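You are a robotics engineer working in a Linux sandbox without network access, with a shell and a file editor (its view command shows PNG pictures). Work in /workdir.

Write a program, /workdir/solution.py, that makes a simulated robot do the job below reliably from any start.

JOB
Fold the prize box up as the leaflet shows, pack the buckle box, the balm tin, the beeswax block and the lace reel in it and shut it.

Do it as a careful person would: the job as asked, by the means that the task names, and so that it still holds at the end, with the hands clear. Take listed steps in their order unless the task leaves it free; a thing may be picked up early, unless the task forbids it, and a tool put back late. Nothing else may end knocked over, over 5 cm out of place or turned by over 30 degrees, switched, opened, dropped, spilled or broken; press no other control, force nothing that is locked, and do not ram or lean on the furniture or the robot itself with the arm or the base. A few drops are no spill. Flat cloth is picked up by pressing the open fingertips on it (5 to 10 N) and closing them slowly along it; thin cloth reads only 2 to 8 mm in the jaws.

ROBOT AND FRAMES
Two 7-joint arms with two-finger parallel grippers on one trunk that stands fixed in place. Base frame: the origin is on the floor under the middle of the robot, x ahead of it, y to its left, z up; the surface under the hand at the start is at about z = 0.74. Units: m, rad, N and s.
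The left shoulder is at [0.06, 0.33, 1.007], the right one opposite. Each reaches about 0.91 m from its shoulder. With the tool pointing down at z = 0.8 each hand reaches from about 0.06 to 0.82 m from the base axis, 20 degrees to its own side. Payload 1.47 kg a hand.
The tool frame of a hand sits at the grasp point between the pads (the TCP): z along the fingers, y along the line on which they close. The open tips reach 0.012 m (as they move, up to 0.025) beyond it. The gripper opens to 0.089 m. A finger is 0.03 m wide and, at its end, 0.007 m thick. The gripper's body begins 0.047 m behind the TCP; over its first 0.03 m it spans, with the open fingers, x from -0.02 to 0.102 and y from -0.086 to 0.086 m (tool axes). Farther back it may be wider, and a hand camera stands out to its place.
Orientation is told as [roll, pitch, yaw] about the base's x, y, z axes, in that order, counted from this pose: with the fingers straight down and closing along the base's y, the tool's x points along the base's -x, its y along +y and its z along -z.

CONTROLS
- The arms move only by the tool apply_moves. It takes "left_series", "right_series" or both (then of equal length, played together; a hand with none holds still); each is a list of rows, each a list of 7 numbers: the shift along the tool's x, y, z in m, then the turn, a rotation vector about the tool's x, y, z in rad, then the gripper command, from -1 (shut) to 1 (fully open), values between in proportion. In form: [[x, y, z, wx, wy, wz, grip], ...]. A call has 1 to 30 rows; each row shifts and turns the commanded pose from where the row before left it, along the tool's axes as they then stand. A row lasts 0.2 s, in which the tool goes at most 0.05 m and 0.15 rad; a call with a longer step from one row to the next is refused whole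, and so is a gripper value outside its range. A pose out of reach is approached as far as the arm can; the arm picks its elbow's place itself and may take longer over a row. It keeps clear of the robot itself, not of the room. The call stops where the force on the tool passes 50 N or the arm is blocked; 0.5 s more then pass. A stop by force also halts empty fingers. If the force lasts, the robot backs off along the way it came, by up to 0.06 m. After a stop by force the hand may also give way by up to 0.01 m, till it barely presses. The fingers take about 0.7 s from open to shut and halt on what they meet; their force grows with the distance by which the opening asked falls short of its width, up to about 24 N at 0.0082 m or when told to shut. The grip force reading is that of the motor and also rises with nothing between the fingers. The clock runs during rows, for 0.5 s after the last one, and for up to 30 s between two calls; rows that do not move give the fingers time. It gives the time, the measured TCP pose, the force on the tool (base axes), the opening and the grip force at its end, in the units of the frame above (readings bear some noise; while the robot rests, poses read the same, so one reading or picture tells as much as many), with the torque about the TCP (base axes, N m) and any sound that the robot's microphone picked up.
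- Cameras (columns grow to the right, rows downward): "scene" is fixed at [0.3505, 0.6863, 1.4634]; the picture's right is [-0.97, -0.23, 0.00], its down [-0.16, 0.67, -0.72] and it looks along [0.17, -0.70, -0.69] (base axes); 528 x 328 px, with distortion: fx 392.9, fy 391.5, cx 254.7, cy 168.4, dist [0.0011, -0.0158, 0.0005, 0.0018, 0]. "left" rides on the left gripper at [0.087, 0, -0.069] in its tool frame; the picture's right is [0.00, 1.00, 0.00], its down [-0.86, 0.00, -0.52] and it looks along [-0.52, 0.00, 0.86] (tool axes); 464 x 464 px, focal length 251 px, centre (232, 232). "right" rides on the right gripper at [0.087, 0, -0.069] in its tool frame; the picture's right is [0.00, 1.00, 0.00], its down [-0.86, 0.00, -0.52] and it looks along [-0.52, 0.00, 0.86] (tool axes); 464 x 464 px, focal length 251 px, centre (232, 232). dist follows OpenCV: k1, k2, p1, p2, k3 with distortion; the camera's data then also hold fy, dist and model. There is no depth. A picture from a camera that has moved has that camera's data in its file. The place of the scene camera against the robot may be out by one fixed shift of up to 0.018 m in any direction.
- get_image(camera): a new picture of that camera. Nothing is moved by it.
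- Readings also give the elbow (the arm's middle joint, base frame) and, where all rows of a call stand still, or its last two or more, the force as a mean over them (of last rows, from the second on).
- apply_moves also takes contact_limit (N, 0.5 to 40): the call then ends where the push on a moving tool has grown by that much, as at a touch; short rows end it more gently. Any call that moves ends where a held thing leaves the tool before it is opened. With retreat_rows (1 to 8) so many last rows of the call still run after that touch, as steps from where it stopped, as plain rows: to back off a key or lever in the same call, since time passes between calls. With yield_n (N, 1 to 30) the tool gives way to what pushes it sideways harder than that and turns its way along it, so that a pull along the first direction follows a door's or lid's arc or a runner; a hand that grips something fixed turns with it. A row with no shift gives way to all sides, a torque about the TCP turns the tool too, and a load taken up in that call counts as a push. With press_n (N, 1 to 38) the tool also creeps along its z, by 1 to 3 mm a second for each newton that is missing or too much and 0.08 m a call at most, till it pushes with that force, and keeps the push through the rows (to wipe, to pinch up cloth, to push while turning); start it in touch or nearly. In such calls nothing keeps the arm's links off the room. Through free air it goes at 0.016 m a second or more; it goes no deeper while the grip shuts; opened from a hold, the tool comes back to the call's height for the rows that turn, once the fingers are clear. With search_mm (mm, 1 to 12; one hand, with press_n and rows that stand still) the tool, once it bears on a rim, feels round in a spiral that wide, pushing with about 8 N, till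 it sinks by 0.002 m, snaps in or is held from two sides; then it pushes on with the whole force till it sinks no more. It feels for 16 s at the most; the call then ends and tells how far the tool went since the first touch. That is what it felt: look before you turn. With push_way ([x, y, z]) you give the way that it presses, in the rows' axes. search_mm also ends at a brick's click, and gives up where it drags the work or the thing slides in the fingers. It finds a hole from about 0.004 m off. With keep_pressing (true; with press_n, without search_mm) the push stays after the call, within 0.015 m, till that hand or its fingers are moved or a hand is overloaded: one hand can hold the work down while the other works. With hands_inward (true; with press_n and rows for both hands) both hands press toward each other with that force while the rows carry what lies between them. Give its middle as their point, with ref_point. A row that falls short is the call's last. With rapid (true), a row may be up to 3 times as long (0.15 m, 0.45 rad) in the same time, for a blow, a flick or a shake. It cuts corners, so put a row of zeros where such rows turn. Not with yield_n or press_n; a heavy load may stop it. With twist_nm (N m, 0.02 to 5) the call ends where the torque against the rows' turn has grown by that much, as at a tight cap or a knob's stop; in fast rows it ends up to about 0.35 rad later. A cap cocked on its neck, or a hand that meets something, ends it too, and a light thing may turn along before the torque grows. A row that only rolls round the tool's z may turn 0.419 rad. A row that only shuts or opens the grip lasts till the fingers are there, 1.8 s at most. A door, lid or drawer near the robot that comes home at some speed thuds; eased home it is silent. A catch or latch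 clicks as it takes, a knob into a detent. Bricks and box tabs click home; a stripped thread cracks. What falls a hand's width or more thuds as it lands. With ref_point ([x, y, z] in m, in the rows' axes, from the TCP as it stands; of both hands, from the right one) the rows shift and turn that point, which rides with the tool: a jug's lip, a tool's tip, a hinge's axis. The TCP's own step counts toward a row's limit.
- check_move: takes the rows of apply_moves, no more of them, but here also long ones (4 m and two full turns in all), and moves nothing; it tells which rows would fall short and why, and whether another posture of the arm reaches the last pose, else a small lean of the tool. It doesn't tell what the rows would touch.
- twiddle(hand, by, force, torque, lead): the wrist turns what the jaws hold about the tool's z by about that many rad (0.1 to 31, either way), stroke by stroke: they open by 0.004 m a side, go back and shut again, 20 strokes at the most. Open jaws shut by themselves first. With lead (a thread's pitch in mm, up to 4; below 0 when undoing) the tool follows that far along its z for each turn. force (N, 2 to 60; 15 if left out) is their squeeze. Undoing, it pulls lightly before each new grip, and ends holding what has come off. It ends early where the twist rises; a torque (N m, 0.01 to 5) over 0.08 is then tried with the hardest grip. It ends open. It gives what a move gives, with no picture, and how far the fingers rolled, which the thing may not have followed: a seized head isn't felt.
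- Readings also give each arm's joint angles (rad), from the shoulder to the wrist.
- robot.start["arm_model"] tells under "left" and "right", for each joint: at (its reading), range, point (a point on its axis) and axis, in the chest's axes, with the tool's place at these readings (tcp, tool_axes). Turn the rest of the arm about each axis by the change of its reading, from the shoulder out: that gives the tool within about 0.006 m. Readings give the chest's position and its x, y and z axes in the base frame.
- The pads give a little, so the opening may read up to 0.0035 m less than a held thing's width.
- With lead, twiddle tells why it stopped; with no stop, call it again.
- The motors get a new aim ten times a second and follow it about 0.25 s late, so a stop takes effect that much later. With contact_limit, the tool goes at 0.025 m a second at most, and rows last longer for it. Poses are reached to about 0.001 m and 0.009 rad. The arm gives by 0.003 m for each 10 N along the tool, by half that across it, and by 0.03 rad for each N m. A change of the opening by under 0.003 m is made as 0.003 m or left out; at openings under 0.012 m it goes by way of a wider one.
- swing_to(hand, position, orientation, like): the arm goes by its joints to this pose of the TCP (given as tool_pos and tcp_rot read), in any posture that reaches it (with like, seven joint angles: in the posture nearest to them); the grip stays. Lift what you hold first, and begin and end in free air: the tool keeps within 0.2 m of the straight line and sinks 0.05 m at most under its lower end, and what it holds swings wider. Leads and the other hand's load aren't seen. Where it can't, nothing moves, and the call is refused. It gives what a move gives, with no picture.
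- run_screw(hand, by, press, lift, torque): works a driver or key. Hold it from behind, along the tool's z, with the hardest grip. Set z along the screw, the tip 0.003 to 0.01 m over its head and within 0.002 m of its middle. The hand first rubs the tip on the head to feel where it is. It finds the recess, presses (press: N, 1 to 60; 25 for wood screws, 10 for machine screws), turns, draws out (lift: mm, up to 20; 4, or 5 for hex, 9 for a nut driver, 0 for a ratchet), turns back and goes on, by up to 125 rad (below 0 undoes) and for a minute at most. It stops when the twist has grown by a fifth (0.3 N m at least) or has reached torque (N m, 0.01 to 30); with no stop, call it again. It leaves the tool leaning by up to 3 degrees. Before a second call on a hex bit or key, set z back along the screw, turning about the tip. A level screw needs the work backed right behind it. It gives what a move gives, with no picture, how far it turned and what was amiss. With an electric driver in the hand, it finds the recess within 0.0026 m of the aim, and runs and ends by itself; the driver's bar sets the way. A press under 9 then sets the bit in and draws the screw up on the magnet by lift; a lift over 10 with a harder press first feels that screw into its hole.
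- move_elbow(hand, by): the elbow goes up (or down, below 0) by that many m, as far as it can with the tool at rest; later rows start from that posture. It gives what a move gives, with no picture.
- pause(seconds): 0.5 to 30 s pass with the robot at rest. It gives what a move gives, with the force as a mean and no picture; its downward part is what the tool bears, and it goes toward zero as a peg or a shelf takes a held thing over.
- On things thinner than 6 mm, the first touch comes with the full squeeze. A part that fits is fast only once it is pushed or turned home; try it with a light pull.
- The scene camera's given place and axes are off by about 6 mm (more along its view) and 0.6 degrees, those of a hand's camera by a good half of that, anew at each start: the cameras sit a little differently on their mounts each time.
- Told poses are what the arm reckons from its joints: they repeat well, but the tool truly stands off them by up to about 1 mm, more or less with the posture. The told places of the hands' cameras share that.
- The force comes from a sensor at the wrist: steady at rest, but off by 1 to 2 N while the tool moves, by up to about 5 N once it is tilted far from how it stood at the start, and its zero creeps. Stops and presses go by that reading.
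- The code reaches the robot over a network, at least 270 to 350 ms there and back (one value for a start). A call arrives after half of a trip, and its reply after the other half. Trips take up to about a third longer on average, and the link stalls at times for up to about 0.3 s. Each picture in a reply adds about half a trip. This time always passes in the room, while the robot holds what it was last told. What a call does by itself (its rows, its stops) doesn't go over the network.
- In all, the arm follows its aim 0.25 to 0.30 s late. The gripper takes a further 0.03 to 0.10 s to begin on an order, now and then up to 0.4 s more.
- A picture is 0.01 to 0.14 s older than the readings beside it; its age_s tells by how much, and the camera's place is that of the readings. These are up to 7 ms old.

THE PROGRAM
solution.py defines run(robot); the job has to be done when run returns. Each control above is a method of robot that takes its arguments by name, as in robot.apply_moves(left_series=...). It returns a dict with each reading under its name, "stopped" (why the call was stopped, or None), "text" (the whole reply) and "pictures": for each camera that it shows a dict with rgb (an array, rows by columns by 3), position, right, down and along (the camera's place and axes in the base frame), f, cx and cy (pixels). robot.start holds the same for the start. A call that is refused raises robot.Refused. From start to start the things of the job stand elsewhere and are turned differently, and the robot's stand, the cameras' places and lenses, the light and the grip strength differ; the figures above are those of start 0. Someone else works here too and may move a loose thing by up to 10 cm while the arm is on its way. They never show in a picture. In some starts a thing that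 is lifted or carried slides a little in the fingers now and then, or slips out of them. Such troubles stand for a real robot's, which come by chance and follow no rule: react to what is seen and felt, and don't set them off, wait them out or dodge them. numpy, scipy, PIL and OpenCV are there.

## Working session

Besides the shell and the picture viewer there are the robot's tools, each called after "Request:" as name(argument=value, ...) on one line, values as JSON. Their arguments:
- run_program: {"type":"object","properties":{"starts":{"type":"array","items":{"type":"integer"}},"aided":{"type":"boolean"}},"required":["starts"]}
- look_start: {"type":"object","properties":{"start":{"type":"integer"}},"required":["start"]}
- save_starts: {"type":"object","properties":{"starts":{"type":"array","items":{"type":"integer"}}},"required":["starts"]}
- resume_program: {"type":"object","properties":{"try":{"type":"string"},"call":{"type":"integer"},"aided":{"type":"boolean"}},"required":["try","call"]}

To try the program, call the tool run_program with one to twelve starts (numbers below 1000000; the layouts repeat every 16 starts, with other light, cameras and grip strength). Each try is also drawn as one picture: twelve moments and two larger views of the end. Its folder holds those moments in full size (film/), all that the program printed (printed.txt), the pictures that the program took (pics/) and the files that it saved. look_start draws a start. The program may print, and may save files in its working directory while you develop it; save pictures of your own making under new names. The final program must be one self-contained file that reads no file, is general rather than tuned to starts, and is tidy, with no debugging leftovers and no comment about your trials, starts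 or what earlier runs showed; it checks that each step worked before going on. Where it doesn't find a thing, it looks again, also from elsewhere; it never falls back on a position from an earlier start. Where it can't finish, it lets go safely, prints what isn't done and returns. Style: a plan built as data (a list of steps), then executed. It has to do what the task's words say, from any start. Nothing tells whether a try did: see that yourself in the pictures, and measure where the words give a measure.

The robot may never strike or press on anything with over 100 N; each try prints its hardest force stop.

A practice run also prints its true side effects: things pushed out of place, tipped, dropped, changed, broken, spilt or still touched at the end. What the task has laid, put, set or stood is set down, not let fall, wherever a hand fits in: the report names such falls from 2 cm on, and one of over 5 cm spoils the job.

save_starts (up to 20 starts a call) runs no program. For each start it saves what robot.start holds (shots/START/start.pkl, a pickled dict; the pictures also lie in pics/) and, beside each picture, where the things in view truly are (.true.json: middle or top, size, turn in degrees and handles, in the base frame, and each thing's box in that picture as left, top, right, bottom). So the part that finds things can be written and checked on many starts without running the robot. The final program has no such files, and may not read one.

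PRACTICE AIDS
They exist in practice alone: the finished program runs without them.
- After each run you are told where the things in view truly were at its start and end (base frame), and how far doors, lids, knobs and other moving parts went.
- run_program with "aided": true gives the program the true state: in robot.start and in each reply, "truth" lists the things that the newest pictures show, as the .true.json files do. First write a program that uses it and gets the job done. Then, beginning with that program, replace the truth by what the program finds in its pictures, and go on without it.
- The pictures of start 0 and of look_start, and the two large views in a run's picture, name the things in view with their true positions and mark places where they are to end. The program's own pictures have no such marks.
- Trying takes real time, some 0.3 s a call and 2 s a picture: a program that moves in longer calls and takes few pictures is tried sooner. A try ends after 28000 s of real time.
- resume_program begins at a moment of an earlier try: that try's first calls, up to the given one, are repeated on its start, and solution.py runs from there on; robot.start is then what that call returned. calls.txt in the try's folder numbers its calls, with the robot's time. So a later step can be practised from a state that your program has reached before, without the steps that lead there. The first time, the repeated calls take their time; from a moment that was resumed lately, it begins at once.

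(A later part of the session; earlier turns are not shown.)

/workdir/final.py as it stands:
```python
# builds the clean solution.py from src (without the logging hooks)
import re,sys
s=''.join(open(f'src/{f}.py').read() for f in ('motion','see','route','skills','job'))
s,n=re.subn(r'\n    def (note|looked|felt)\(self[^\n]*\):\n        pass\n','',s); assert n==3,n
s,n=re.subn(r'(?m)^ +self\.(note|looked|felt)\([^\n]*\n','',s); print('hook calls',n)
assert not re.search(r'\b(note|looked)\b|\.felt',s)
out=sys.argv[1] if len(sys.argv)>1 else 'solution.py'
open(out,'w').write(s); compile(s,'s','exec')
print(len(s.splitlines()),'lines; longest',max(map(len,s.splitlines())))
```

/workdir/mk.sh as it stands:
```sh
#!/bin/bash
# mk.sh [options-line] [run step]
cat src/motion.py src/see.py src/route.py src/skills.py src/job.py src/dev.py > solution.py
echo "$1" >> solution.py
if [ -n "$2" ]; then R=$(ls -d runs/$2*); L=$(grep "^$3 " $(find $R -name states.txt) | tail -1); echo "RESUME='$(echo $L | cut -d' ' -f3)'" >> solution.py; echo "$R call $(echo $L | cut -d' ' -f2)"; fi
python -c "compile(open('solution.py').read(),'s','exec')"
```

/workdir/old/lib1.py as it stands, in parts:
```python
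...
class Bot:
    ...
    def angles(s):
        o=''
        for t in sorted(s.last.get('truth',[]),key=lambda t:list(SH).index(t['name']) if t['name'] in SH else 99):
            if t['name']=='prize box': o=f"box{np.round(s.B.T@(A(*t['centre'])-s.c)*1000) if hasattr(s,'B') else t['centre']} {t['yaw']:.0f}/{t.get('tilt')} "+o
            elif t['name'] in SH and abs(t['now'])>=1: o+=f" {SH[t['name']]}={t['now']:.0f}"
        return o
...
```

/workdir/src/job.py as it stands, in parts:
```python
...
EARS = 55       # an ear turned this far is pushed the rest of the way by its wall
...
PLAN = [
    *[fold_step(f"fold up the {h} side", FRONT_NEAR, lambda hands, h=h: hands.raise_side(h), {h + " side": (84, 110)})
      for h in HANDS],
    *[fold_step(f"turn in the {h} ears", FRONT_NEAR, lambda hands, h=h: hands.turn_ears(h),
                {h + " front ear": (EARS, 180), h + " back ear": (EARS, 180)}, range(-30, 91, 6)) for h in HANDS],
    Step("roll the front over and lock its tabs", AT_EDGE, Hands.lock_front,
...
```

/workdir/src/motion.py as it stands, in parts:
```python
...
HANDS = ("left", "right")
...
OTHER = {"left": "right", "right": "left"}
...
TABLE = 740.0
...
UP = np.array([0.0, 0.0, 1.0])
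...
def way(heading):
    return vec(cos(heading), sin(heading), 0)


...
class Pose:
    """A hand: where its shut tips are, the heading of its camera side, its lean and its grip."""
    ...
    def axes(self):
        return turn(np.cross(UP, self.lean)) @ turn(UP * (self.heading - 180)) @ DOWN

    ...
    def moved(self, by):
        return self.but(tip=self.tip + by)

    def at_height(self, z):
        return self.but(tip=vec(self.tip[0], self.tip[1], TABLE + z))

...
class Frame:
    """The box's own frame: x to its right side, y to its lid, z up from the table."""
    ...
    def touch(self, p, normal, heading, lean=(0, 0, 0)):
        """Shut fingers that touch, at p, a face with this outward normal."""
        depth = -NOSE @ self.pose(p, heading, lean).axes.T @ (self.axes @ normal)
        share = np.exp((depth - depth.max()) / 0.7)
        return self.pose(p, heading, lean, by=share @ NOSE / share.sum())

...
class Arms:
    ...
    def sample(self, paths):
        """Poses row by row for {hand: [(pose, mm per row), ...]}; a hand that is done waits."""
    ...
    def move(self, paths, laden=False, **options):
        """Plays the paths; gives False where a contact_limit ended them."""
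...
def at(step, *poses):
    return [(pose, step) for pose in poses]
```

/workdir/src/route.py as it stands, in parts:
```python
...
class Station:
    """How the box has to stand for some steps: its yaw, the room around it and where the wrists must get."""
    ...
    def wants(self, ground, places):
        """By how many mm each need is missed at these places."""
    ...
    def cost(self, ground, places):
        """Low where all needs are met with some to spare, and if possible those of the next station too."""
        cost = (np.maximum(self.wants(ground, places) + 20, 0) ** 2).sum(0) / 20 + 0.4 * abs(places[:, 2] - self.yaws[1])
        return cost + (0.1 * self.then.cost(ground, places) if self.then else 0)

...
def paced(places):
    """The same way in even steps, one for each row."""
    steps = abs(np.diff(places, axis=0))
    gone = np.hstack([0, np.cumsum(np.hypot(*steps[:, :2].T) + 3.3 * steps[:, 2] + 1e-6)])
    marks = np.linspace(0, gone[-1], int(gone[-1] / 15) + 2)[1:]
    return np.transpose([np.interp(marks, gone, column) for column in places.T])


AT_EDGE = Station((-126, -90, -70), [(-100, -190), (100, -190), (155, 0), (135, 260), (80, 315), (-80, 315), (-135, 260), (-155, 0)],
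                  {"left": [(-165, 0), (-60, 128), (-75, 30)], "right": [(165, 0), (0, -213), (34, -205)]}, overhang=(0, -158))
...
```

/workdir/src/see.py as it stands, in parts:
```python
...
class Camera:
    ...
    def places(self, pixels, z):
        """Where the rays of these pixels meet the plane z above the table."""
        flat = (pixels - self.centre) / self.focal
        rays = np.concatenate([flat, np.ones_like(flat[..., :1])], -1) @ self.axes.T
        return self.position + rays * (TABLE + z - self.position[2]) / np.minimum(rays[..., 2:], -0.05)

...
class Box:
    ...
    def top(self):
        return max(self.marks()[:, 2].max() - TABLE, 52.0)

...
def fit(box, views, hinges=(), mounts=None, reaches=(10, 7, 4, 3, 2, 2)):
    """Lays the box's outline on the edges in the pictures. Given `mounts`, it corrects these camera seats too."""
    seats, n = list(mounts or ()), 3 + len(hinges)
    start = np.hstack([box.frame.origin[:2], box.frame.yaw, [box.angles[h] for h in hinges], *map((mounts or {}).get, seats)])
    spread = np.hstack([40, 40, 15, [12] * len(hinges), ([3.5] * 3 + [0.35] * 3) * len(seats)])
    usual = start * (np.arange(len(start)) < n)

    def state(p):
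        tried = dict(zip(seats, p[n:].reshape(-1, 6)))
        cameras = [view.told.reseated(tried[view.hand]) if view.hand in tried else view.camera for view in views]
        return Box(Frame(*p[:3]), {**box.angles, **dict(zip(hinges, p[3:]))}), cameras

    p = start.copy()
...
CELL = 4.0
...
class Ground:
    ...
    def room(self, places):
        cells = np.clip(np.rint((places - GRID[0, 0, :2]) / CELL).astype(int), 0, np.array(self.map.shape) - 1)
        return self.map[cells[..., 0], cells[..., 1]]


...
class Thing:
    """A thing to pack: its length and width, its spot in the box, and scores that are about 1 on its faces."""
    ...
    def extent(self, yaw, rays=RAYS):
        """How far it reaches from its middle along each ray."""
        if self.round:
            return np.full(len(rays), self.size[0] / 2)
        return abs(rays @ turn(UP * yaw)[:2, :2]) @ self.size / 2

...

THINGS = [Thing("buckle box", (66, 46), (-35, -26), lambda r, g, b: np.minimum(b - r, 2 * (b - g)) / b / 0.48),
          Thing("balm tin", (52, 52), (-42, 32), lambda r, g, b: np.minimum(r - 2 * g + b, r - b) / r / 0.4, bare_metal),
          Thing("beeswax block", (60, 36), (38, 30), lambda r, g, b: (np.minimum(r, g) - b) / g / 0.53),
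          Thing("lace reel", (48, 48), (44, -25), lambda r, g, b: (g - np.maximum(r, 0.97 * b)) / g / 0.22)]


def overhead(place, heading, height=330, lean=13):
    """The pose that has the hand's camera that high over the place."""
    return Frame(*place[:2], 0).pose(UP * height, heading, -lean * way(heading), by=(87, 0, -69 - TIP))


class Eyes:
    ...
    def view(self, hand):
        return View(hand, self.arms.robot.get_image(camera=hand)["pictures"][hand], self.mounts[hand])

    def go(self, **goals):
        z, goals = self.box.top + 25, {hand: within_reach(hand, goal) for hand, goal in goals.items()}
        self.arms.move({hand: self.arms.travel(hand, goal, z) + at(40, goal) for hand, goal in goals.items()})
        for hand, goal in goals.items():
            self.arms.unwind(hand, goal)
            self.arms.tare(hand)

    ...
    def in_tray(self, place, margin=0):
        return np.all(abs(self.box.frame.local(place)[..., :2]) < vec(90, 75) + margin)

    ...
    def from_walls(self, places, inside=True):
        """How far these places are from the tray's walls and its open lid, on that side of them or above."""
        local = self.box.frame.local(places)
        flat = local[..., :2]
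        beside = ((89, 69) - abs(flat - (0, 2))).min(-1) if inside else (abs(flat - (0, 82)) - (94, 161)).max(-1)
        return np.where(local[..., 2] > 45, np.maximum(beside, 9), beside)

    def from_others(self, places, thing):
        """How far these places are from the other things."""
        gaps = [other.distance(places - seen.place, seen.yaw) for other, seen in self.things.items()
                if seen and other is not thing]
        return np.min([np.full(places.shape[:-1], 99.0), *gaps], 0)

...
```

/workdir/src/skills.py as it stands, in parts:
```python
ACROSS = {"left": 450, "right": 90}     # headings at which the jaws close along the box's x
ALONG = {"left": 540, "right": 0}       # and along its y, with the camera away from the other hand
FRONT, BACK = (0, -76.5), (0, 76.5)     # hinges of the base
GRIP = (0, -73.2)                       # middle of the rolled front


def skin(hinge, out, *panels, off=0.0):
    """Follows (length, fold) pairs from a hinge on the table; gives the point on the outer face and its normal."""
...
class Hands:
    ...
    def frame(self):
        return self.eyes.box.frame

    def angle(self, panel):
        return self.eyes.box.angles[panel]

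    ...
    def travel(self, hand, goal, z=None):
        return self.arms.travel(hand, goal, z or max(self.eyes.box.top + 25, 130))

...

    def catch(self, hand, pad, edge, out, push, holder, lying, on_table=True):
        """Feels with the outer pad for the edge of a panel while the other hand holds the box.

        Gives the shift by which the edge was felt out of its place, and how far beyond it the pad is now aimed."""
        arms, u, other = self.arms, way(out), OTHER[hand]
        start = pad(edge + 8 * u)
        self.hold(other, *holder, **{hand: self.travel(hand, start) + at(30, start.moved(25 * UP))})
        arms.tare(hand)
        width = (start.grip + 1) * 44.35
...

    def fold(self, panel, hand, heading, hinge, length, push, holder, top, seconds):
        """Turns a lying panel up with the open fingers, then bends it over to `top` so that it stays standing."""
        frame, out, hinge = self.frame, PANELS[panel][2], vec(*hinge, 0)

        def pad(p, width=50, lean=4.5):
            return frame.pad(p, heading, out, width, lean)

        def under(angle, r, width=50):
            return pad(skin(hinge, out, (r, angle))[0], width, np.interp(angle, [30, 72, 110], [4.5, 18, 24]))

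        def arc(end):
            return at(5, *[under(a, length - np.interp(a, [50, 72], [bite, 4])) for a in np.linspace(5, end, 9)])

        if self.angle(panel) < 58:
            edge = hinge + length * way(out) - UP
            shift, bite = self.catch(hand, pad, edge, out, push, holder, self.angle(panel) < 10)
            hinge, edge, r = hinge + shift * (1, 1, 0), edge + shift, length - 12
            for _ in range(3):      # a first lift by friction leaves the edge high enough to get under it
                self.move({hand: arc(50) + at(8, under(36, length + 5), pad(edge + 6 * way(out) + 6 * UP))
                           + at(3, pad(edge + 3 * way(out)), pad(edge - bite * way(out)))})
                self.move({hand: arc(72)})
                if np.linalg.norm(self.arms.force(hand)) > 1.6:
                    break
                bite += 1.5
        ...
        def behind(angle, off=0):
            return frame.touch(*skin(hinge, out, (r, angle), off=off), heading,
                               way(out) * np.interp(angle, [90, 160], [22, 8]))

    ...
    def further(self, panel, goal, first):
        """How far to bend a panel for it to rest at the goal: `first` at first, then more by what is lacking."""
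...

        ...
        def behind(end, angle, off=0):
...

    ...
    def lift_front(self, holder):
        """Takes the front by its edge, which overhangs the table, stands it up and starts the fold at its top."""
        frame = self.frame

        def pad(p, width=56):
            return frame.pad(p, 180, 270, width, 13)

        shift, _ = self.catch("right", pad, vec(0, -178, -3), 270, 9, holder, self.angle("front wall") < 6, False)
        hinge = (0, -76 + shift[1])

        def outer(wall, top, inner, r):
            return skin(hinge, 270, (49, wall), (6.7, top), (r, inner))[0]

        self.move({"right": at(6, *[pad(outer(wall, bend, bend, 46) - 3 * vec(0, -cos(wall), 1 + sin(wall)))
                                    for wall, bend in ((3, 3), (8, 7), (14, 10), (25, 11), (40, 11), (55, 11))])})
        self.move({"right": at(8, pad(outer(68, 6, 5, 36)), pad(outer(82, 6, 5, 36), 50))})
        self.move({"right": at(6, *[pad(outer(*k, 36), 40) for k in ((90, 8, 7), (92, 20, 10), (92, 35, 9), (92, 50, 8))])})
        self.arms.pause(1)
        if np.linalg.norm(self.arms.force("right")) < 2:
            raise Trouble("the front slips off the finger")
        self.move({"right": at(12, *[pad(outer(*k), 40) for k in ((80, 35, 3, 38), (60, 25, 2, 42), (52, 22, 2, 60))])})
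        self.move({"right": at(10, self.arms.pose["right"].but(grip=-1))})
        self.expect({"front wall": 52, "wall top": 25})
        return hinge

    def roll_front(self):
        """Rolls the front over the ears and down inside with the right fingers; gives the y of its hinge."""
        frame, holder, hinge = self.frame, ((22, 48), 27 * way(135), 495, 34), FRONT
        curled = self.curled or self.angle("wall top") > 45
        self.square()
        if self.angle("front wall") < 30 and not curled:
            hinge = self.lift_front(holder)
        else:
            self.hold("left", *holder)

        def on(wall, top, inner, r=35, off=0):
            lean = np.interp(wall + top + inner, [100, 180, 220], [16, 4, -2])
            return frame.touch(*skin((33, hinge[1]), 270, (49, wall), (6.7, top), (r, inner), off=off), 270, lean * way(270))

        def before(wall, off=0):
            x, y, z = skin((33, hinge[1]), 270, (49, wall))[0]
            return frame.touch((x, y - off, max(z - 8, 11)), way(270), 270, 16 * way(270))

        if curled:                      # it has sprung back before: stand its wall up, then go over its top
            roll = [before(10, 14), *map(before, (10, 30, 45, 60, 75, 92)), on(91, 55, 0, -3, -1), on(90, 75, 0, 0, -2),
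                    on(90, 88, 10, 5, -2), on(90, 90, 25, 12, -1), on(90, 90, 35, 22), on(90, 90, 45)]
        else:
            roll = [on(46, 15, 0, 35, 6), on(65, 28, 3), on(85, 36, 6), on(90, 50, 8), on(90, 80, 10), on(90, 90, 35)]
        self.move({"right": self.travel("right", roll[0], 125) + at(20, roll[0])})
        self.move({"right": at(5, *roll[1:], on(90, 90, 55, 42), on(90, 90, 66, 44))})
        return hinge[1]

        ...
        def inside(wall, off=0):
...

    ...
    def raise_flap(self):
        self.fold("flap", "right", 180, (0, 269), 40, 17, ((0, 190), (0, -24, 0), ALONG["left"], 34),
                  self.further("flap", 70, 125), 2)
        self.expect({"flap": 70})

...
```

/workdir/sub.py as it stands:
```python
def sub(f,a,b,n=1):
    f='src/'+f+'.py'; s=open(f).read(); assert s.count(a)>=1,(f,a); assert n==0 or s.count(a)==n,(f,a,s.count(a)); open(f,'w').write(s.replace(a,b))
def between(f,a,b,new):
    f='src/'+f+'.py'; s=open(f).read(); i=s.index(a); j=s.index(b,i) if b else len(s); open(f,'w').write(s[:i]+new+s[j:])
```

```bash
cd /workdir; python final.py /tmp/clean.py; awk 'length>120 {print FILENAME":"FNR": "length": "$0}' src/motion.py src/see.py src/route.py src/skills.py src/job.py; python -m pyflakes /tmp/clean.py 2>&1 | head
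```

```text
hook calls 8
1557 lines; longest 133
src/see.py:202: 126:     start = np.hstack([box.frame.origin[:2], box.frame.yaw, [box.angles[h] for h in hinges], *map((mounts or {}).get, seats)])
src/see.py:245: 121: GRID = np.stack(np.meshgrid(np.arange(100, 1000, CELL), np.arange(-760, 640, CELL), [TABLE], indexing="ij"), -1)[:, :, 0]
src/see.py:253: 122:     return pixels, (steep * (rays @ view.camera.axes[:, 2] > 30) * (sample(view.clear, pixels) > 0.99)).astype(np.float32)
src/see.py:352: 121:         return np.maximum((offsets[..., :2] @ self.RAYS.T - self.extent(yaw)).max(-1), offsets[..., 2] - self.HEIGHT / 2)
src/see.py:424: 121:           Thing("balm tin", (52, 52), (-42, 32), lambda r, g, b: np.minimum(r - 2 * g + b, r - b) / r / 0.4, bare_metal),
src/see.py:472: 122:             self.go(**{hand: Pose((x, y + shift, TABLE + 320), 180, (lean, 0, 0)) for hand, y in zip(HANDS, (210, -260))})
src/see.py:567: 121:                 agreed.append(above._replace(miss=np.linalg.norm(above.place - aslant.place) + 3 * (height is not None)))
src/route.py:37: 121:         cost = (np.maximum(self.wants(ground, places) + 20, 0) ** 2).sum(0) / 20 + 0.4 * abs(places[:, 2] - self.yaws[1])
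src/route.py:45: 125:         best = places[(self.cost(ground, places) + 0.05 * np.linalg.norm(places[:, :2] - frame.origin[:2], axis=1)).argmin()]
src/route.py:69: 133: AT_EDGE = Station((-126, -90, -70), [(-100, -190), (100, -190), (155, 0), (135, 260), (80, 315), (-80, 315), (-135, 260), (-155, 0)],
src/route.py:70: 127:                   {"left": [(-165, 0), (-60, 128), (-75, 30)], "right": [(165, 0), (0, -213), (34, -205)]}, overhang=(0, -158))
src/route.py:71: 124: FRONT_NEAR = Station((-126, -90, -70), [(-165, -140), (0, -190), (165, -140), (165, 140), (135, 260), (80, 315), (-80, 315),
src/skills.py:50: 122:         self.move({**meanwhile, **{hand: self.travel(hand, pose) + at(30, pose.moved(25 * UP)) + at(8, pose.moved(5 * UP))
src/skills.py:103: 122:         self.move({"left": at(1e3, *[Frame(*place).pose((*spot, 18.5), heading) for place in paced(places)])}, laden=True)
src/skills.py:201: 129:         self.move({hand: at(12, *map(behind, np.linspace(top, 64, 8)[1:])) + at(20, behind(55, 6), behind(55, 6).at_height(75))})
src/skills.py:212: 124:         self.fold(panel, hand, ACROSS[hand], (91.5 * s, 0), 49, 17, ((-20 * s, 0), (-22 * s, 0, 0), ALONG[OTHER[hand]], 34),
src/skills.py:226: 123:         ears = {end: hand + name for end, name in ((1, " back ear"), (-1, " front ear")) if self.angle(hand + name) < EARS}
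src/skills.py:233: 128:             self.move({hand: at(20, *[behind(end, a) for a in (130, 110, 90, 70, 60)]) + at(30, behind(end, 60).at_height(75))})
src/skills.py:262: 124:         self.move({"right": at(6, *[pad(outer(*k, 36), 40) for k in ((90, 8, 7), (92, 20, 10), (92, 35, 9), (92, 50, 8))])})
src/skills.py:283: 125:             return frame.touch(*skin((33, hinge[1]), 270, (49, wall), (6.7, top), (r, inner), off=off), 270, lean * way(270))
src/skills.py:319: 124:         self.move({"left": self.travel("left", seat.moved(100 * back), 85) + at(30, seat.at_height(85), seat.moved(14 * UP))
src/skills.py:365: 122:         self.move({"right": at(25, inside(60, 5)) + at(15, *map(inside, (50, 40, 30, 20, 10, 4))) + at(3, inside(0, -1))})
src/skills.py:373: 126:         self.fold(panel, hand, ACROSS[hand], (87 * s, 212), 39, 17, ((-20 * s, 205), (-22 * s, 0, 0), ALONG[OTHER[hand]], 34),
src/skills.py:386: 126:         room = np.minimum(self.eyes.from_walls(fingers, self.eyes.in_tray(places)) - 2, self.eyes.from_others(fingers, thing))
src/skills.py:407: 121:         """Presses lightly on a thing that leans, stands on edge or is hemmed in, and draws it to where there is room."""
src/skills.py:427: 127:             self.move({"left": at(20, top.at_height(90)) + at(8, top.moved(-5 * UP)) + at(4, end) + at(20, end.at_height(90))})
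src/skills.py:541: 122:         self.move({hand: at(3, pose, pose, pose) + at(10, pose.moved(-pose.axes[:, 2] * max(0, TABLE + 90 - pose.tip[2])))
python3.13: No module named pyflakes
```

```bash
cd /workdir; cat > ed.py <<'EOF'
from sub import *
s=open('src/motion.py').read()
open('src/motion.py','w').write('''"""Folds the prize box, packs the four things in it and shuts it.

The job is the list PLAN at the end of this file. For each step the box is slid to a place where both hands can
work on it, the step is carried out, and pictures from the hands' cameras show whether it is done or needs another go.
The parts, in order: motion (Arms), seeing (Eyes), places for the box (Station), skills (Hands), the plan (Job).
"""
'''+s)
sub('see','''    seats, n = list(mounts or ()), 3 + len(hinges)
    start = np.hstack([box.frame.origin[:2], box.frame.yaw, [box.angles[h] for h in hinges], *map((mounts or {}).get, seats)])
''','''    seats, n = list(mounts or ()), 3 + len(hinges)
    start = np.hstack([box.frame.place, [box.angles[h] for h in hinges], *[mounts[hand] for hand in seats]])
''')
sub('see','''GRID = np.stack(np.meshgrid(np.arange(100, 1000, CELL), np.arange(-760, 640, CELL), [TABLE], indexing="ij"), -1)[:, :, 0]''',
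'''GRID = np.array([[(x, y, TABLE) for y in np.arange(-760, 640, CELL)] for x in np.arange(100, 1000, CELL)])''')
sub('see','''    return pixels, (steep * (rays @ view.camera.axes[:, 2] > 30) * (sample(view.clear, pixels) > 0.99)).astype(np.float32)
''','''    shown = steep * (rays @ view.camera.axes[:, 2] > 30) * (sample(view.clear, pixels) > 0.99)
    return pixels, shown.astype(np.float32)
''')
sub('see','''        return np.maximum((offsets[..., :2] @ self.RAYS.T - self.extent(yaw)).max(-1), offsets[..., 2] - self.HEIGHT / 2)
''','''        beside = (offsets[..., :2] @ self.RAYS.T - self.extent(yaw)).max(-1)
        return np.maximum(beside, offsets[..., 2] - self.HEIGHT / 2)
''')
between('see','THINGS = [Thing','def overhead(','''THINGS = [
    Thing("buckle box", (66, 46), (-35, -26), lambda r, g, b: np.minimum(b - r, 2 * (b - g)) / b / 0.48),
    Thing("balm tin", (52, 52), (-42, 32), lambda r, g, b: np.minimum(r - 2 * g + b, r - b) / r / 0.4, bare_metal),
    Thing("beeswax block", (60, 36), (38, 30), lambda r, g, b: (np.minimum(r, g) - b) / g / 0.53),
    Thing("lace reel", (48, 48), (44, -25), lambda r, g, b: (g - np.maximum(r, 0.97 * b)) / g / 0.22),
]


''')
sub('see','''            self.go(**{hand: Pose((x, y + shift, TABLE + 320), 180, (lean, 0, 0)) for hand, y in zip(HANDS, (210, -260))})
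''','''            self.go(**{hand: Pose((x, y + shift, TABLE + 320), 180, (lean, 0, 0))
                       for hand, y in zip(HANDS, (210, -260))})
''')
sub('see','''                agreed.append(above._replace(miss=np.linalg.norm(above.place - aslant.place) + 3 * (height is not None)))
''','''                apart = np.linalg.norm(above.place - aslant.place)
                agreed.append(above._replace(miss=apart + 3 * (height is not None)))
''')
sub('route','''        cost = (np.maximum(self.wants(ground, places) + 20, 0) ** 2).sum(0) / 20 + 0.4 * abs(places[:, 2] - self.yaws[1])
''','''        cost = (np.maximum(self.wants(ground, places) + 20, 0) ** 2).sum(0) / 20
        cost += 0.4 * abs(places[:, 2] - self.yaws[1])
''')
sub('route','''        best = places[(self.cost(ground, places) + 0.05 * np.linalg.norm(places[:, :2] - frame.origin[:2], axis=1)).argmin()]
''','''        far = np.linalg.norm(places[:, :2] - frame.origin[:2], axis=1)
        best = places[(self.cost(ground, places) + 0.05 * far).argmin()]
''')
between('route','AT_EDGE = Station',None,'''AT_EDGE = Station(
    yaws=(-126, -90, -70),
    area=[(-100, -190), (100, -190), (155, 0), (135, 260), (80, 315), (-80, 315), (-135, 260), (-155, 0)],
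    wrists={"left": [(-165, 0), (-60, 128), (-75, 30)], "right": [(165, 0), (0, -213), (34, -205)]},
    overhang=(0, -158))
FRONT_NEAR = Station(
    yaws=(-126, -90, -70),
    area=[(-165, -140), (0, -190), (165, -140), (165, 140), (135, 260), (80, 315), (-80, 315), (-135, 260),
          (-165, 140)],
    wrists={"left": [(-58, 55), (-60, -105), (-60, 110), (-125, 112)],
            "right": [(141, -81), (125, -112), (95, -125), (60, -105), (125, 112)]},
    then=AT_EDGE)
LID_FAR = Station(
    yaws=(-118, -90, -70),
    area=[(-110, -100), (110, -100), (180, 190), (140, 320), (-140, 320), (-180, 190)],
    wrists={"left": [(-114, 205), (-150, 212), (0, -73)], "right": [(114, 205), (150, 212)]})
LID_RIGHT = Station(
    yaws=(-200, -180, -156),
    area=[(-110, -125), (110, -125), (140, 250), (40, 370), (-40, 370), (-140, 250)],
    wrists={"left": [(0, -190), (-45, 35), (76, 90)], "right": [(0, 470), (0, -73), (120, 60), (-110, 300)]})
''')
sub('skills','''GRIP = (0, -73.2)                       # middle of the rolled front
''','''GRIP = (0, -73.2)                       # middle of the rolled front
Hold = namedtuple("Hold", "spot lean heading force")        # how one hand keeps the card down for the other
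''')
sub('skills','''        self.move({**meanwhile, **{hand: self.travel(hand, pose) + at(30, pose.moved(25 * UP)) + at(8, pose.moved(5 * UP))
                                   for hand, pose in poses.items()}})
''','''        paths = {hand: self.travel(hand, pose) + at(30, pose.moved(25 * UP)) + at(8, pose.moved(5 * UP))
                 for hand, pose in poses.items()}
        self.move({**meanwhile, **paths})
''')
sub('skills','''        self.move({"left": at(1e3, *[Frame(*place).pose((*spot, 18.5), heading) for place in paced(places)])}, laden=True)
''','''        poses = [Frame(*place).pose((*spot, 18.5), heading) for place in paced(places)]
        self.move({"left": at(1e3, *poses)}, laden=True)
''')
sub('skills','''np.linspace(top, 64, 8)[1:])) + at(20, behind(55, 6), behind(55, 6).at_height(75))})''','''np.linspace(top, 64, 8)[1:]))
                   + at(20, behind(55, 6), behind(55, 6).at_height(75))})''')
sub('skills','''        self.fold(panel, hand, ACROSS[hand], (91.5 * s, 0), 49, 17, ((-20 * s, 0), (-22 * s, 0, 0), ALONG[OTHER[hand]], 34),
                  self.further(panel, 91, 152), 6)
''','''        holder = Hold((-20 * s, 0), (-22 * s, 0, 0), ALONG[OTHER[hand]], 34)
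        self.fold(panel, hand, ACROSS[hand], (91.5 * s, 0), 49, holder, top=self.further(panel, 91, 152), seconds=6)
''')
sub('skills','''        self.fold(panel, hand, ACROSS[hand], (87 * s, 212), 39, 17, ((-20 * s, 205), (-22 * s, 0, 0), ALONG[OTHER[hand]], 34),
                  self.further(panel, 94, 155), 6)
''','''        holder = Hold((-20 * s, 205), (-22 * s, 0, 0), ALONG[OTHER[hand]], 34)
        self.fold(panel, hand, ACROSS[hand], (87 * s, 212), 39, holder, top=self.further(panel, 94, 155), seconds=6)
''')
sub('skills','''        self.fold("flap", "right", 180, (0, 269), 40, 17, ((0, 190), (0, -24, 0), ALONG["left"], 34),
                  self.further("flap", 70, 125), 2)
''','''        holder = Hold((0, 190), (0, -24, 0), ALONG["left"], 34)
        self.fold("flap", "right", 180, (0, 269), 40, holder, top=self.further("flap", 70, 125), seconds=2)
''')
sub('skills','def fold(self, panel, hand, heading, hinge, length, push, holder, top, seconds)','def fold(self, panel, hand, heading, hinge, length, holder, top, seconds)')
sub('skills','self.catch(hand, pad, edge, out, push, holder, self.angle(panel) < 10)','self.catch(hand, pad, edge, out, holder, push=17, lying=self.angle(panel) < 10)')
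sub('skills','def catch(self, hand, pad, edge, out, push, holder, lying, on_table=True)','def catch(self, hand, pad, edge, out, holder, push, lying, on_table=True)')
sub('skills','''270, 9, holder, self.angle("front wall") < 6, False)''','''270, holder, push=9,
                              lying=self.angle("front wall") < 6, on_table=False)''')
sub('skills','self.frame, ((22, 48), 27 * way(135), 495, 34), FRONT','self.frame, Hold((22, 48), 27 * way(135), 495, 34), FRONT')
sub('skills','''        ears = {end: hand + name for end, name in ((1, " back ear"), (-1, " front ear")) if self.angle(hand + name) < EARS}
''','''        ears = {end: ear for end, ear in ((1, hand + " back ear"), (-1, hand + " front ear")) if self.angle(ear) < EARS}
''')
sub('skills','''(130, 110, 90, 70, 60)]) + at(30, behind(end, 60).at_height(75))})''','''(130, 110, 90, 70, 60)])
                       + at(30, behind(end, 60).at_height(75))})''')
sub('skills','''at(6, *[pad(outer(*k, 36), 40) for k in ((90, 8, 7), (92, 20, 10), (92, 35, 9), (92, 50, 8))])})''','''at(6, *[pad(outer(*k, 36), 40)
                                    for k in ((90, 8, 7), (92, 20, 10), (92, 35, 9), (92, 50, 8))])})''')
sub('skills','''            return frame.touch(*skin((33, hinge[1]), 270, (49, wall), (6.7, top), (r, inner), off=off), 270, lean * way(270))
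''','''            point, normal = skin((33, hinge[1]), 270, (49, wall), (6.7, top), (r, inner), off=off)
            return frame.touch(point, normal, 270, lean * way(270))
''')
sub('skills','''85) + at(30, seat.at_height(85), seat.moved(14 * UP))
                   + at(4, seat.moved(-3 * UP))})''','''85)
                   + at(30, seat.at_height(85), seat.moved(14 * UP)) + at(4, seat.moved(-3 * UP))})''')
sub('skills','''(50, 40, 30, 20, 10, 4))) + at(3, inside(0, -1))})''','''(50, 40, 30, 20, 10, 4)))
                   + at(3, inside(0, -1))})''')
sub('skills','''        room = np.minimum(self.eyes.from_walls(fingers, self.eyes.in_tray(places)) - 2, self.eyes.from_others(fingers, thing))
''','''        room = np.minimum(self.eyes.from_walls(fingers, self.eyes.in_tray(places)) - 2,
                          self.eyes.from_others(fingers, thing))
''')
sub('skills','Presses lightly on a thing that leans, stands on edge or is hemmed in, and draws it to where there is room.','Presses lightly on a thing that leans, stands on edge or is hemmed in, and draws it into the clear.')
sub('skills','''at(8, top.moved(-5 * UP)) + at(4, end) + at(20, end.at_height(90))})''','''at(8, top.moved(-5 * UP)) + at(4, end)
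                       + at(20, end.at_height(90))})''')
sub('skills','''        self.move({hand: at(3, pose, pose, pose) + at(10, pose.moved(-pose.axes[:, 2] * max(0, TABLE + 90 - pose.tip[2])))
''','''        self.move({hand: at(3, pose, pose, pose)
                   + at(10, pose.moved(-pose.axes[:, 2] * max(0, TABLE + 90 - pose.tip[2])))
''')
EOF
python ed.py;  python final.py /tmp/clean.py; awk 'length>120 {print FILENAME":"FNR": "length": "$0}' src/motion.py src/see.py src/route.py src/skills.py src/job.py
cat > t57.py <<'EOF'
import numpy as np, importlib.util
def load(d):
    g={}; exec(''.join(open(f'{d}/{f}.py').read() for f in ('motion','see','route','skills','job')),g); return g
a,b=load('old/src_075'),load('src')
print(np.array_equal(a['GRID'],b['GRID']), b['GRID'].dtype, b['GRID'].shape)
for k in ('AT_EDGE','FRONT_NEAR','LID_FAR','LID_RIGHT'):
    x,y=a[k],b[k]; print(k,x.yaws==y.yaws,np.array_equal(x.area,y.area),x.wrists==y.wrists,x.overhang==y.overhang,bool(x.then)==bool(y.then))
EOF
python t57.py
```

```text
hook calls 8
1593 lines; longest 120
True float64 (225, 350, 3)
AT_EDGE True True True True True
FRONT_NEAR True True True True True
LID_FAR True True True True True
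LID_RIGHT True True True True True
```

```bash
cd /workdir; bash mk.sh ""; cp -r src old/src_076
```

```text
(no output)
```

Request:
run_program(starts=[152,153,154,155,156,157,158,159,160,161,162,163], aided=true)

```text
start 152: the program ran to its end; ended at 1017 s after 420 calls; force stops 0; side effects: none; picture: runs/076_start152/film.png
truly, at the start (base frame, m): prize box middle [0.566, -0.111, 0.741], turned -171.0 degrees; buckle box middle [0.703, 0.243, 0.762], turned -172.0 degrees; prize box inside top [0.566, -0.113, 0.743], turned -171.0 degrees; balm tin middle [0.688, 0.352, 0.762], turned -172.0 degrees; beeswax block middle [0.589, 0.338, 0.761], turned -172.0 degrees; lace reel middle [0.604, 0.229, 0.762], turned -172.0 degrees; prize box right side middle [0.451, -0.129, 0.741], turned to 0.0 degrees (shut 90.0, open 0.0); prize box right back ear middle [0.467, -0.228, 0.741], turned to 0.0 degrees (shut 90.0, open 0.0); prize box right front ear middle [0.436, -0.027, 0.741], turned to -0.0 degrees (shut 90.0, open 0.0); prize box back wall middle [0.582, -0.211, 0.741], turned to -0.0 degrees (shut 90.0, open 0.0); prize box front wall middle [0.551, -0.011, 0.741], turned to -0.0 degrees (shut 90.0, open 0.0); prize box wall top middle [0.547, 0.017, 0.741], turned to -0.0 degrees (shut 90.0, open 0.0); prize box right lid wing middle [0.492, -0.325, 0.741], turned to 0.0 degrees (shut 90.0, open 0.0); prize box inner wall middle [0.542, 0.044, 0.741], turned to -0.0 degrees (shut 90.0, open 0.0); prize box lid middle [0.596, -0.306, 0.741], turned to 0.0 degrees (shut 90.0, open 0.0); prize box left side middle [0.681, -0.093, 0.741], turned to 0.0 degrees (shut 90.0, open 0.0)
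truly, at the end (base frame, m): prize box middle [0.491, -0.047, 0.741], turned 180.0 degrees; lace reel middle [0.445, -0.019, 0.753], turned -127.0 degrees; prize box back wall middle [0.49, -0.125, 0.766], turned to 87.4 degrees (shut 90.0, open 0.0); prize box lid middle [0.491, -0.054, 0.791], turned to 92.3 degrees (shut 90.0, open 0.0); prize box left side middle [0.582, -0.047, 0.766], turned to 90.2 degrees (shut 90.0, open 0.0); small prize board middle [0.647, 0.285, 0.746], turned -172.0 degrees; prize box right lid wing middle [0.405, -0.051, 0.772], turned to 93.1 degrees (shut 90.0, open 0.0); prize box right side middle [0.399, -0.047, 0.766], turned to 89.2 degrees (shut 90.0, open 0.0); prize box wall top middle [0.491, 0.027, 0.791], turned to 86.1 degrees (shut 90.0, open 0.0); prize box inner wall middle [0.491, 0.023, 0.767], turned to 93.1 degrees (shut 90.0, open 0.0); prize box front wall middle [0.491, 0.03, 0.766], turned to 89.4 degrees (shut 90.0, open 0.0); box leaflet middle [0.983, -0.076, 0.873], turned -87.0 degrees
truly, parts that move: prize box right side turns from 90 (shut) to 0 (open) degrees: 0 at the start, 0 to 155.3 on the way, 89.2 at the end; prize box right back ear turns from 90 (shut) to 0 (open) degrees: 0 at the start, -60.8 to 142.7 on the way, 89.4 at the end; prize box right front ear turns from 90 (shut) to 0 (open) degrees: -0 at the start, -60.9 to 141.2 on the way, 89.6 at the end; prize box back wall turns from 90 (shut) to 0 (open) degrees: -0 at the start, -0.1 to 90.5 on the way, 87.4 at the end; prize box front wall turns from 90 (shut) to 0 (open) degrees: -0 at the start, -0 to 90.9 on the way, 89.4 at the end; prize box wall top turns from 90 (shut) to 0 (open) degrees: -0 at the start, -0.7 to 98 on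 the way, 86.1 at the end; prize box right lid wing turns from 90 (shut) to 0 (open) degrees: 0 at the start, 0 to 156 on the way, 93.1 at the end; prize box inner wall turns from 90 (shut) to 0 (open) degrees: -0 at the start, -1.1 to 108.8 on the way, 93.1 at the end
   ! pack 802.6 stopped in row 6 (left hand): the held thing left the tool; the commanded pose is now the measured one
pack the balm tin: stopped in row 6 (left hand): the held thing left the tool; the commanded pose is now the measured one
pack the balm tin: the fingers met something on their way down
  look 417 t=1007 [ 490.  -54. -180.] s=0.89/2597 err(1.0,7.0,-0.1) RBE=81/89 BW=101/87 LID=79/92 FL=66/87

start 153: the program ran to its end; ended at 963 s after 393 calls; force stops 0; side effects: none; picture: runs/076_start153/film.png
truly, at the start (base frame, m): prize box middle [0.541, -0.157, 0.741], turned 159.0 degrees; buckle box middle [0.742, 0.161, 0.762], turned 126.0 degrees; prize box inside top [0.541, -0.159, 0.743], turned 159.0 degrees; balm tin middle [0.831, 0.226, 0.762], turned 126.0 degrees; beeswax block middle [0.772, 0.307, 0.761], turned 126.0 degrees; lace reel middle [0.683, 0.242, 0.762], turned 126.0 degrees; prize box right side middle [0.432, -0.117, 0.741], turned to 0.0 degrees (shut 90.0, open 0.0); prize box right back ear middle [0.397, -0.211, 0.741], turned to 0.0 degrees (shut 90.0, open 0.0); prize box back wall middle [0.505, -0.252, 0.741], turned to -0.0 degrees (shut 90.0, open 0.0); prize box right front ear middle [0.469, -0.021, 0.741], turned to -0.0 degrees (shut 90.0, open 0.0); prize box right lid wing middle [0.372, -0.308, 0.741], turned to 0.0 degrees (shut 90.0, open 0.0); prize box front wall middle [0.577, -0.063, 0.741], turned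 to -0.0 degrees (shut 90.0, open 0.0); prize box wall top middle [0.587, -0.037, 0.741], turned to -0.0 degrees (shut 90.0, open 0.0); prize box lid middle [0.472, -0.342, 0.741], turned to -0.0 degrees (shut 90.0, open 0.0); prize box inner wall middle [0.596, -0.011, 0.741], turned to -0.0 degrees (shut 90.0, open 0.0); prize box left side middle [0.65, -0.198, 0.741], turned to 0.0 degrees (shut 90.0, open 0.0)
truly, at the end (base frame, m): lace reel middle [0.456, -0.094, 0.753], turned 171.0 degrees; prize box back wall middle [0.499, -0.193, 0.766], turned to 87.5 degrees (shut 90.0, open 0.0); prize box lid middle [0.499, -0.123, 0.789], turned to 93.4 degrees (shut 90.0, open 0.0); prize box left side middle [0.591, -0.116, 0.766], turned to 89.4 degrees (shut 90.0, open 0.0); prize box right lid wing middle [0.414, -0.119, 0.771], turned to 96.1 degrees (shut 90.0, open 0.0); prize box right side middle [0.407, -0.115, 0.766], turned to 89.4 degrees (shut 90.0, open 0.0); prize box wall top middle [0.499, -0.042, 0.791], turned to 84.4 degrees (shut 90.0, open 0.0); prize box inner wall middle [0.499, -0.046, 0.767], turned to 94.7 degrees (shut 90.0, open 0.0); prize box front wall middle [0.499, -0.039, 0.766], turned to 89.4 degrees (shut 90.0, open 0.0); small prize board middle [0.753, 0.231, 0.746], turned 126.0 degrees
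truly, parts that move: prize box right side turns from 90 (shut) to 0 (open) degrees: 0 at the start, 0 to 155.8 on the way, 89.4 at the end; prize box right back ear turns from 90 (shut) to 0 (open) degrees: 0 at the start, -62.4 to 144.8 on the way, 89.4 at the end; prize box back wall turns from 90 (shut) to 0 (open) degrees: -0 at the start, -0.3 to 90.5 on the way, 87.5 at the end; prize box right front ear turns from 90 (shut) to 0 (open) degrees: -0 at the start, -62.4 to 146.6 on the way, 89.6 at the end; prize box right lid wing turns from 90 (shut) to 0 (open) degrees: 0 at the start, 0 to 160.9 on the way, 96.1 at the end; prize box front wall turns from 90 (shut) to 0 (open) degrees: -0 at the start, -0 to 90.7 on the way, 89.4 at the end; prize box wall top turns from 90 (shut) to 0 (open) degrees: -0 at the start, -0.1 to 97.9 on the way, 84.4 at the end; prize box lid turns from 90 (shut) to 0 (open) degrees: -0 at the start, -2.7 to 93.4 on the way, 93.4 at the end
   ! fold 627.8 stopped in row 3 (left hand): the held thing left the tool; the commanded pose is now the measured one
  look 390 t=954 [ 499. -125. -180.] s=0.90/2704 err(-0.2,10.3,-0.2) RBE=80/89 LBE=81/89 BW=97/88 LID=80/93 FL=67/86

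start 154: the program ran to its end; ended at 946 s after 381 calls; force stops 0; side effects: none; picture: runs/076_start154/film.png
truly, at the start (base frame, m): prize box middle [0.48, -0.256, 0.741], turned -134.0 degrees; buckle box middle [0.504, 0.136, 0.762], turned -96.0 degrees; prize box inside top [0.482, -0.257, 0.743], turned -134.0 degrees; balm tin middle [0.394, 0.147, 0.762], turned -96.0 degrees; beeswax block middle [0.384, 0.047, 0.761], turned -96.0 degrees; lace reel middle [0.494, 0.036, 0.762], turned -96.0 degrees; small prize board middle [0.449, 0.091, 0.746], turned -96.0 degrees; prize box front wall middle [0.408, -0.186, 0.741], turned to -0.0 degrees (shut 90.0, open 0.0); prize box wall top middle [0.388, -0.166, 0.741], turned to -0.0 degrees (shut 90.0, open 0.0); prize box right front ear middle [0.326, -0.268, 0.741], turned to -0.0 degrees (shut 90.0, open 0.0); prize box left front ear middle [0.488, -0.102, 0.741], turned to -0.0 degrees (shut 90.0, open 0.0); prize box inner wall middle [0.368, -0.147, 0.741], turned to -0.0 degrees (shut 90.0, open 0.0); prize box right side middle [0.399, -0.339, 0.741], turned to 0.0 degrees (shut 90.0, open 0.0); prize box left side middle [0.561, -0.173, 0.741], turned to 0.0 degrees (shut 90.0, open 0.0); prize box back wall middle [0.553, -0.327, 0.741], turned to -0.0 degrees (shut 90.0, open 0.0); prize box right back ear middle [0.472, -0.41, 0.741], turned to 0.0 degrees (shut 90.0, open 0.0)
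truly, at the end (base frame, m): prize box middle [0.4, -0.183, 0.741], turned -180.0 degrees; lace reel middle [0.357, -0.159, 0.753], turned -47.0 degrees; prize box back wall middle [0.4, -0.261, 0.766], turned to 87.4 degrees (shut 90.0, open 0.0); small prize board middle [0.449, 0.091, 0.746], turned -96.0 degrees; prize box lid middle [0.4, -0.19, 0.79], turned to 92.6 degrees (shut 90.0, open 0.0); prize box left side middle [0.492, -0.183, 0.766], turned to 90.0 degrees (shut 90.0, open 0.0); prize box right lid wing middle [0.314, -0.187, 0.772], turned to 92.8 degrees (shut 90.0, open 0.0); prize box right side middle [0.308, -0.183, 0.766], turned to 89.2 degrees (shut 90.0, open 0.0); prize box wall top middle [0.4, -0.109, 0.791], turned to 89.1 degrees (shut 90.0, open 0.0); prize box inner wall middle [0.4, -0.113, 0.766], turned to 90.0 degrees (shut 90.0, open 0.0); prize box front wall middle [0.4, -0.106, 0.766], turned to 89.4 degrees (shut 90.0, open 0.0); box leaflet middle [0.884, -0.286, 0.873], turned -84.0 degrees
truly, parts that move: prize box front wall turns from 90 (shut) to 0 (open) degrees: -0 at the start, -0 to 90.7 on the way, 89.4 at the end; prize box wall top turns from 90 (shut) to 0 (open) degrees: -0 at the start, -0 to 98 on the way, 89.1 at the end; prize box right front ear turns from 90 (shut) to 0 (open) degrees: -0 at the start, -54.9 to 137.7 on the way, 89.6 at the end; prize box left front ear turns from 90 (shut) to 0 (open) degrees: -0 at the start, -53.1 to 146.5 on the way, 89.6 at the end; prize box inner wall turns from 90 (shut) to 0 (open) degrees: -0 at the start, -0 to 99.6 on the way, 90 at the end; prize box right side turns from 90 (shut) to 0 (open) degrees: 0 at the start, 0 to 153.5 on the way, 89.2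 at the end; prize box left side turns from 90 (shut) to 0 (open) degrees: 0 at the start, 0 to 153 on the way, 90 at the end; prize box back wall turns from 90 (shut) to 0 (open) degrees: -0 at the start, -0.2 to 90.5 on the way, 87.4 at the end
   ! fold 94.4 stopped in row 3 (left hand): the held thing left the tool; the commanded pose is now the measured one
  look 378 t=936 [ 400. -190. -180.] s=0.84/2789 err(0.4,6.5,-0.4) LBE=81/89 BW=96/87 LID=81/93 FL=68/87

start 155: the program ran to its end; ended at 922 s after 359 calls; force stops 0; side effects: none; picture: runs/076_start155/film.png
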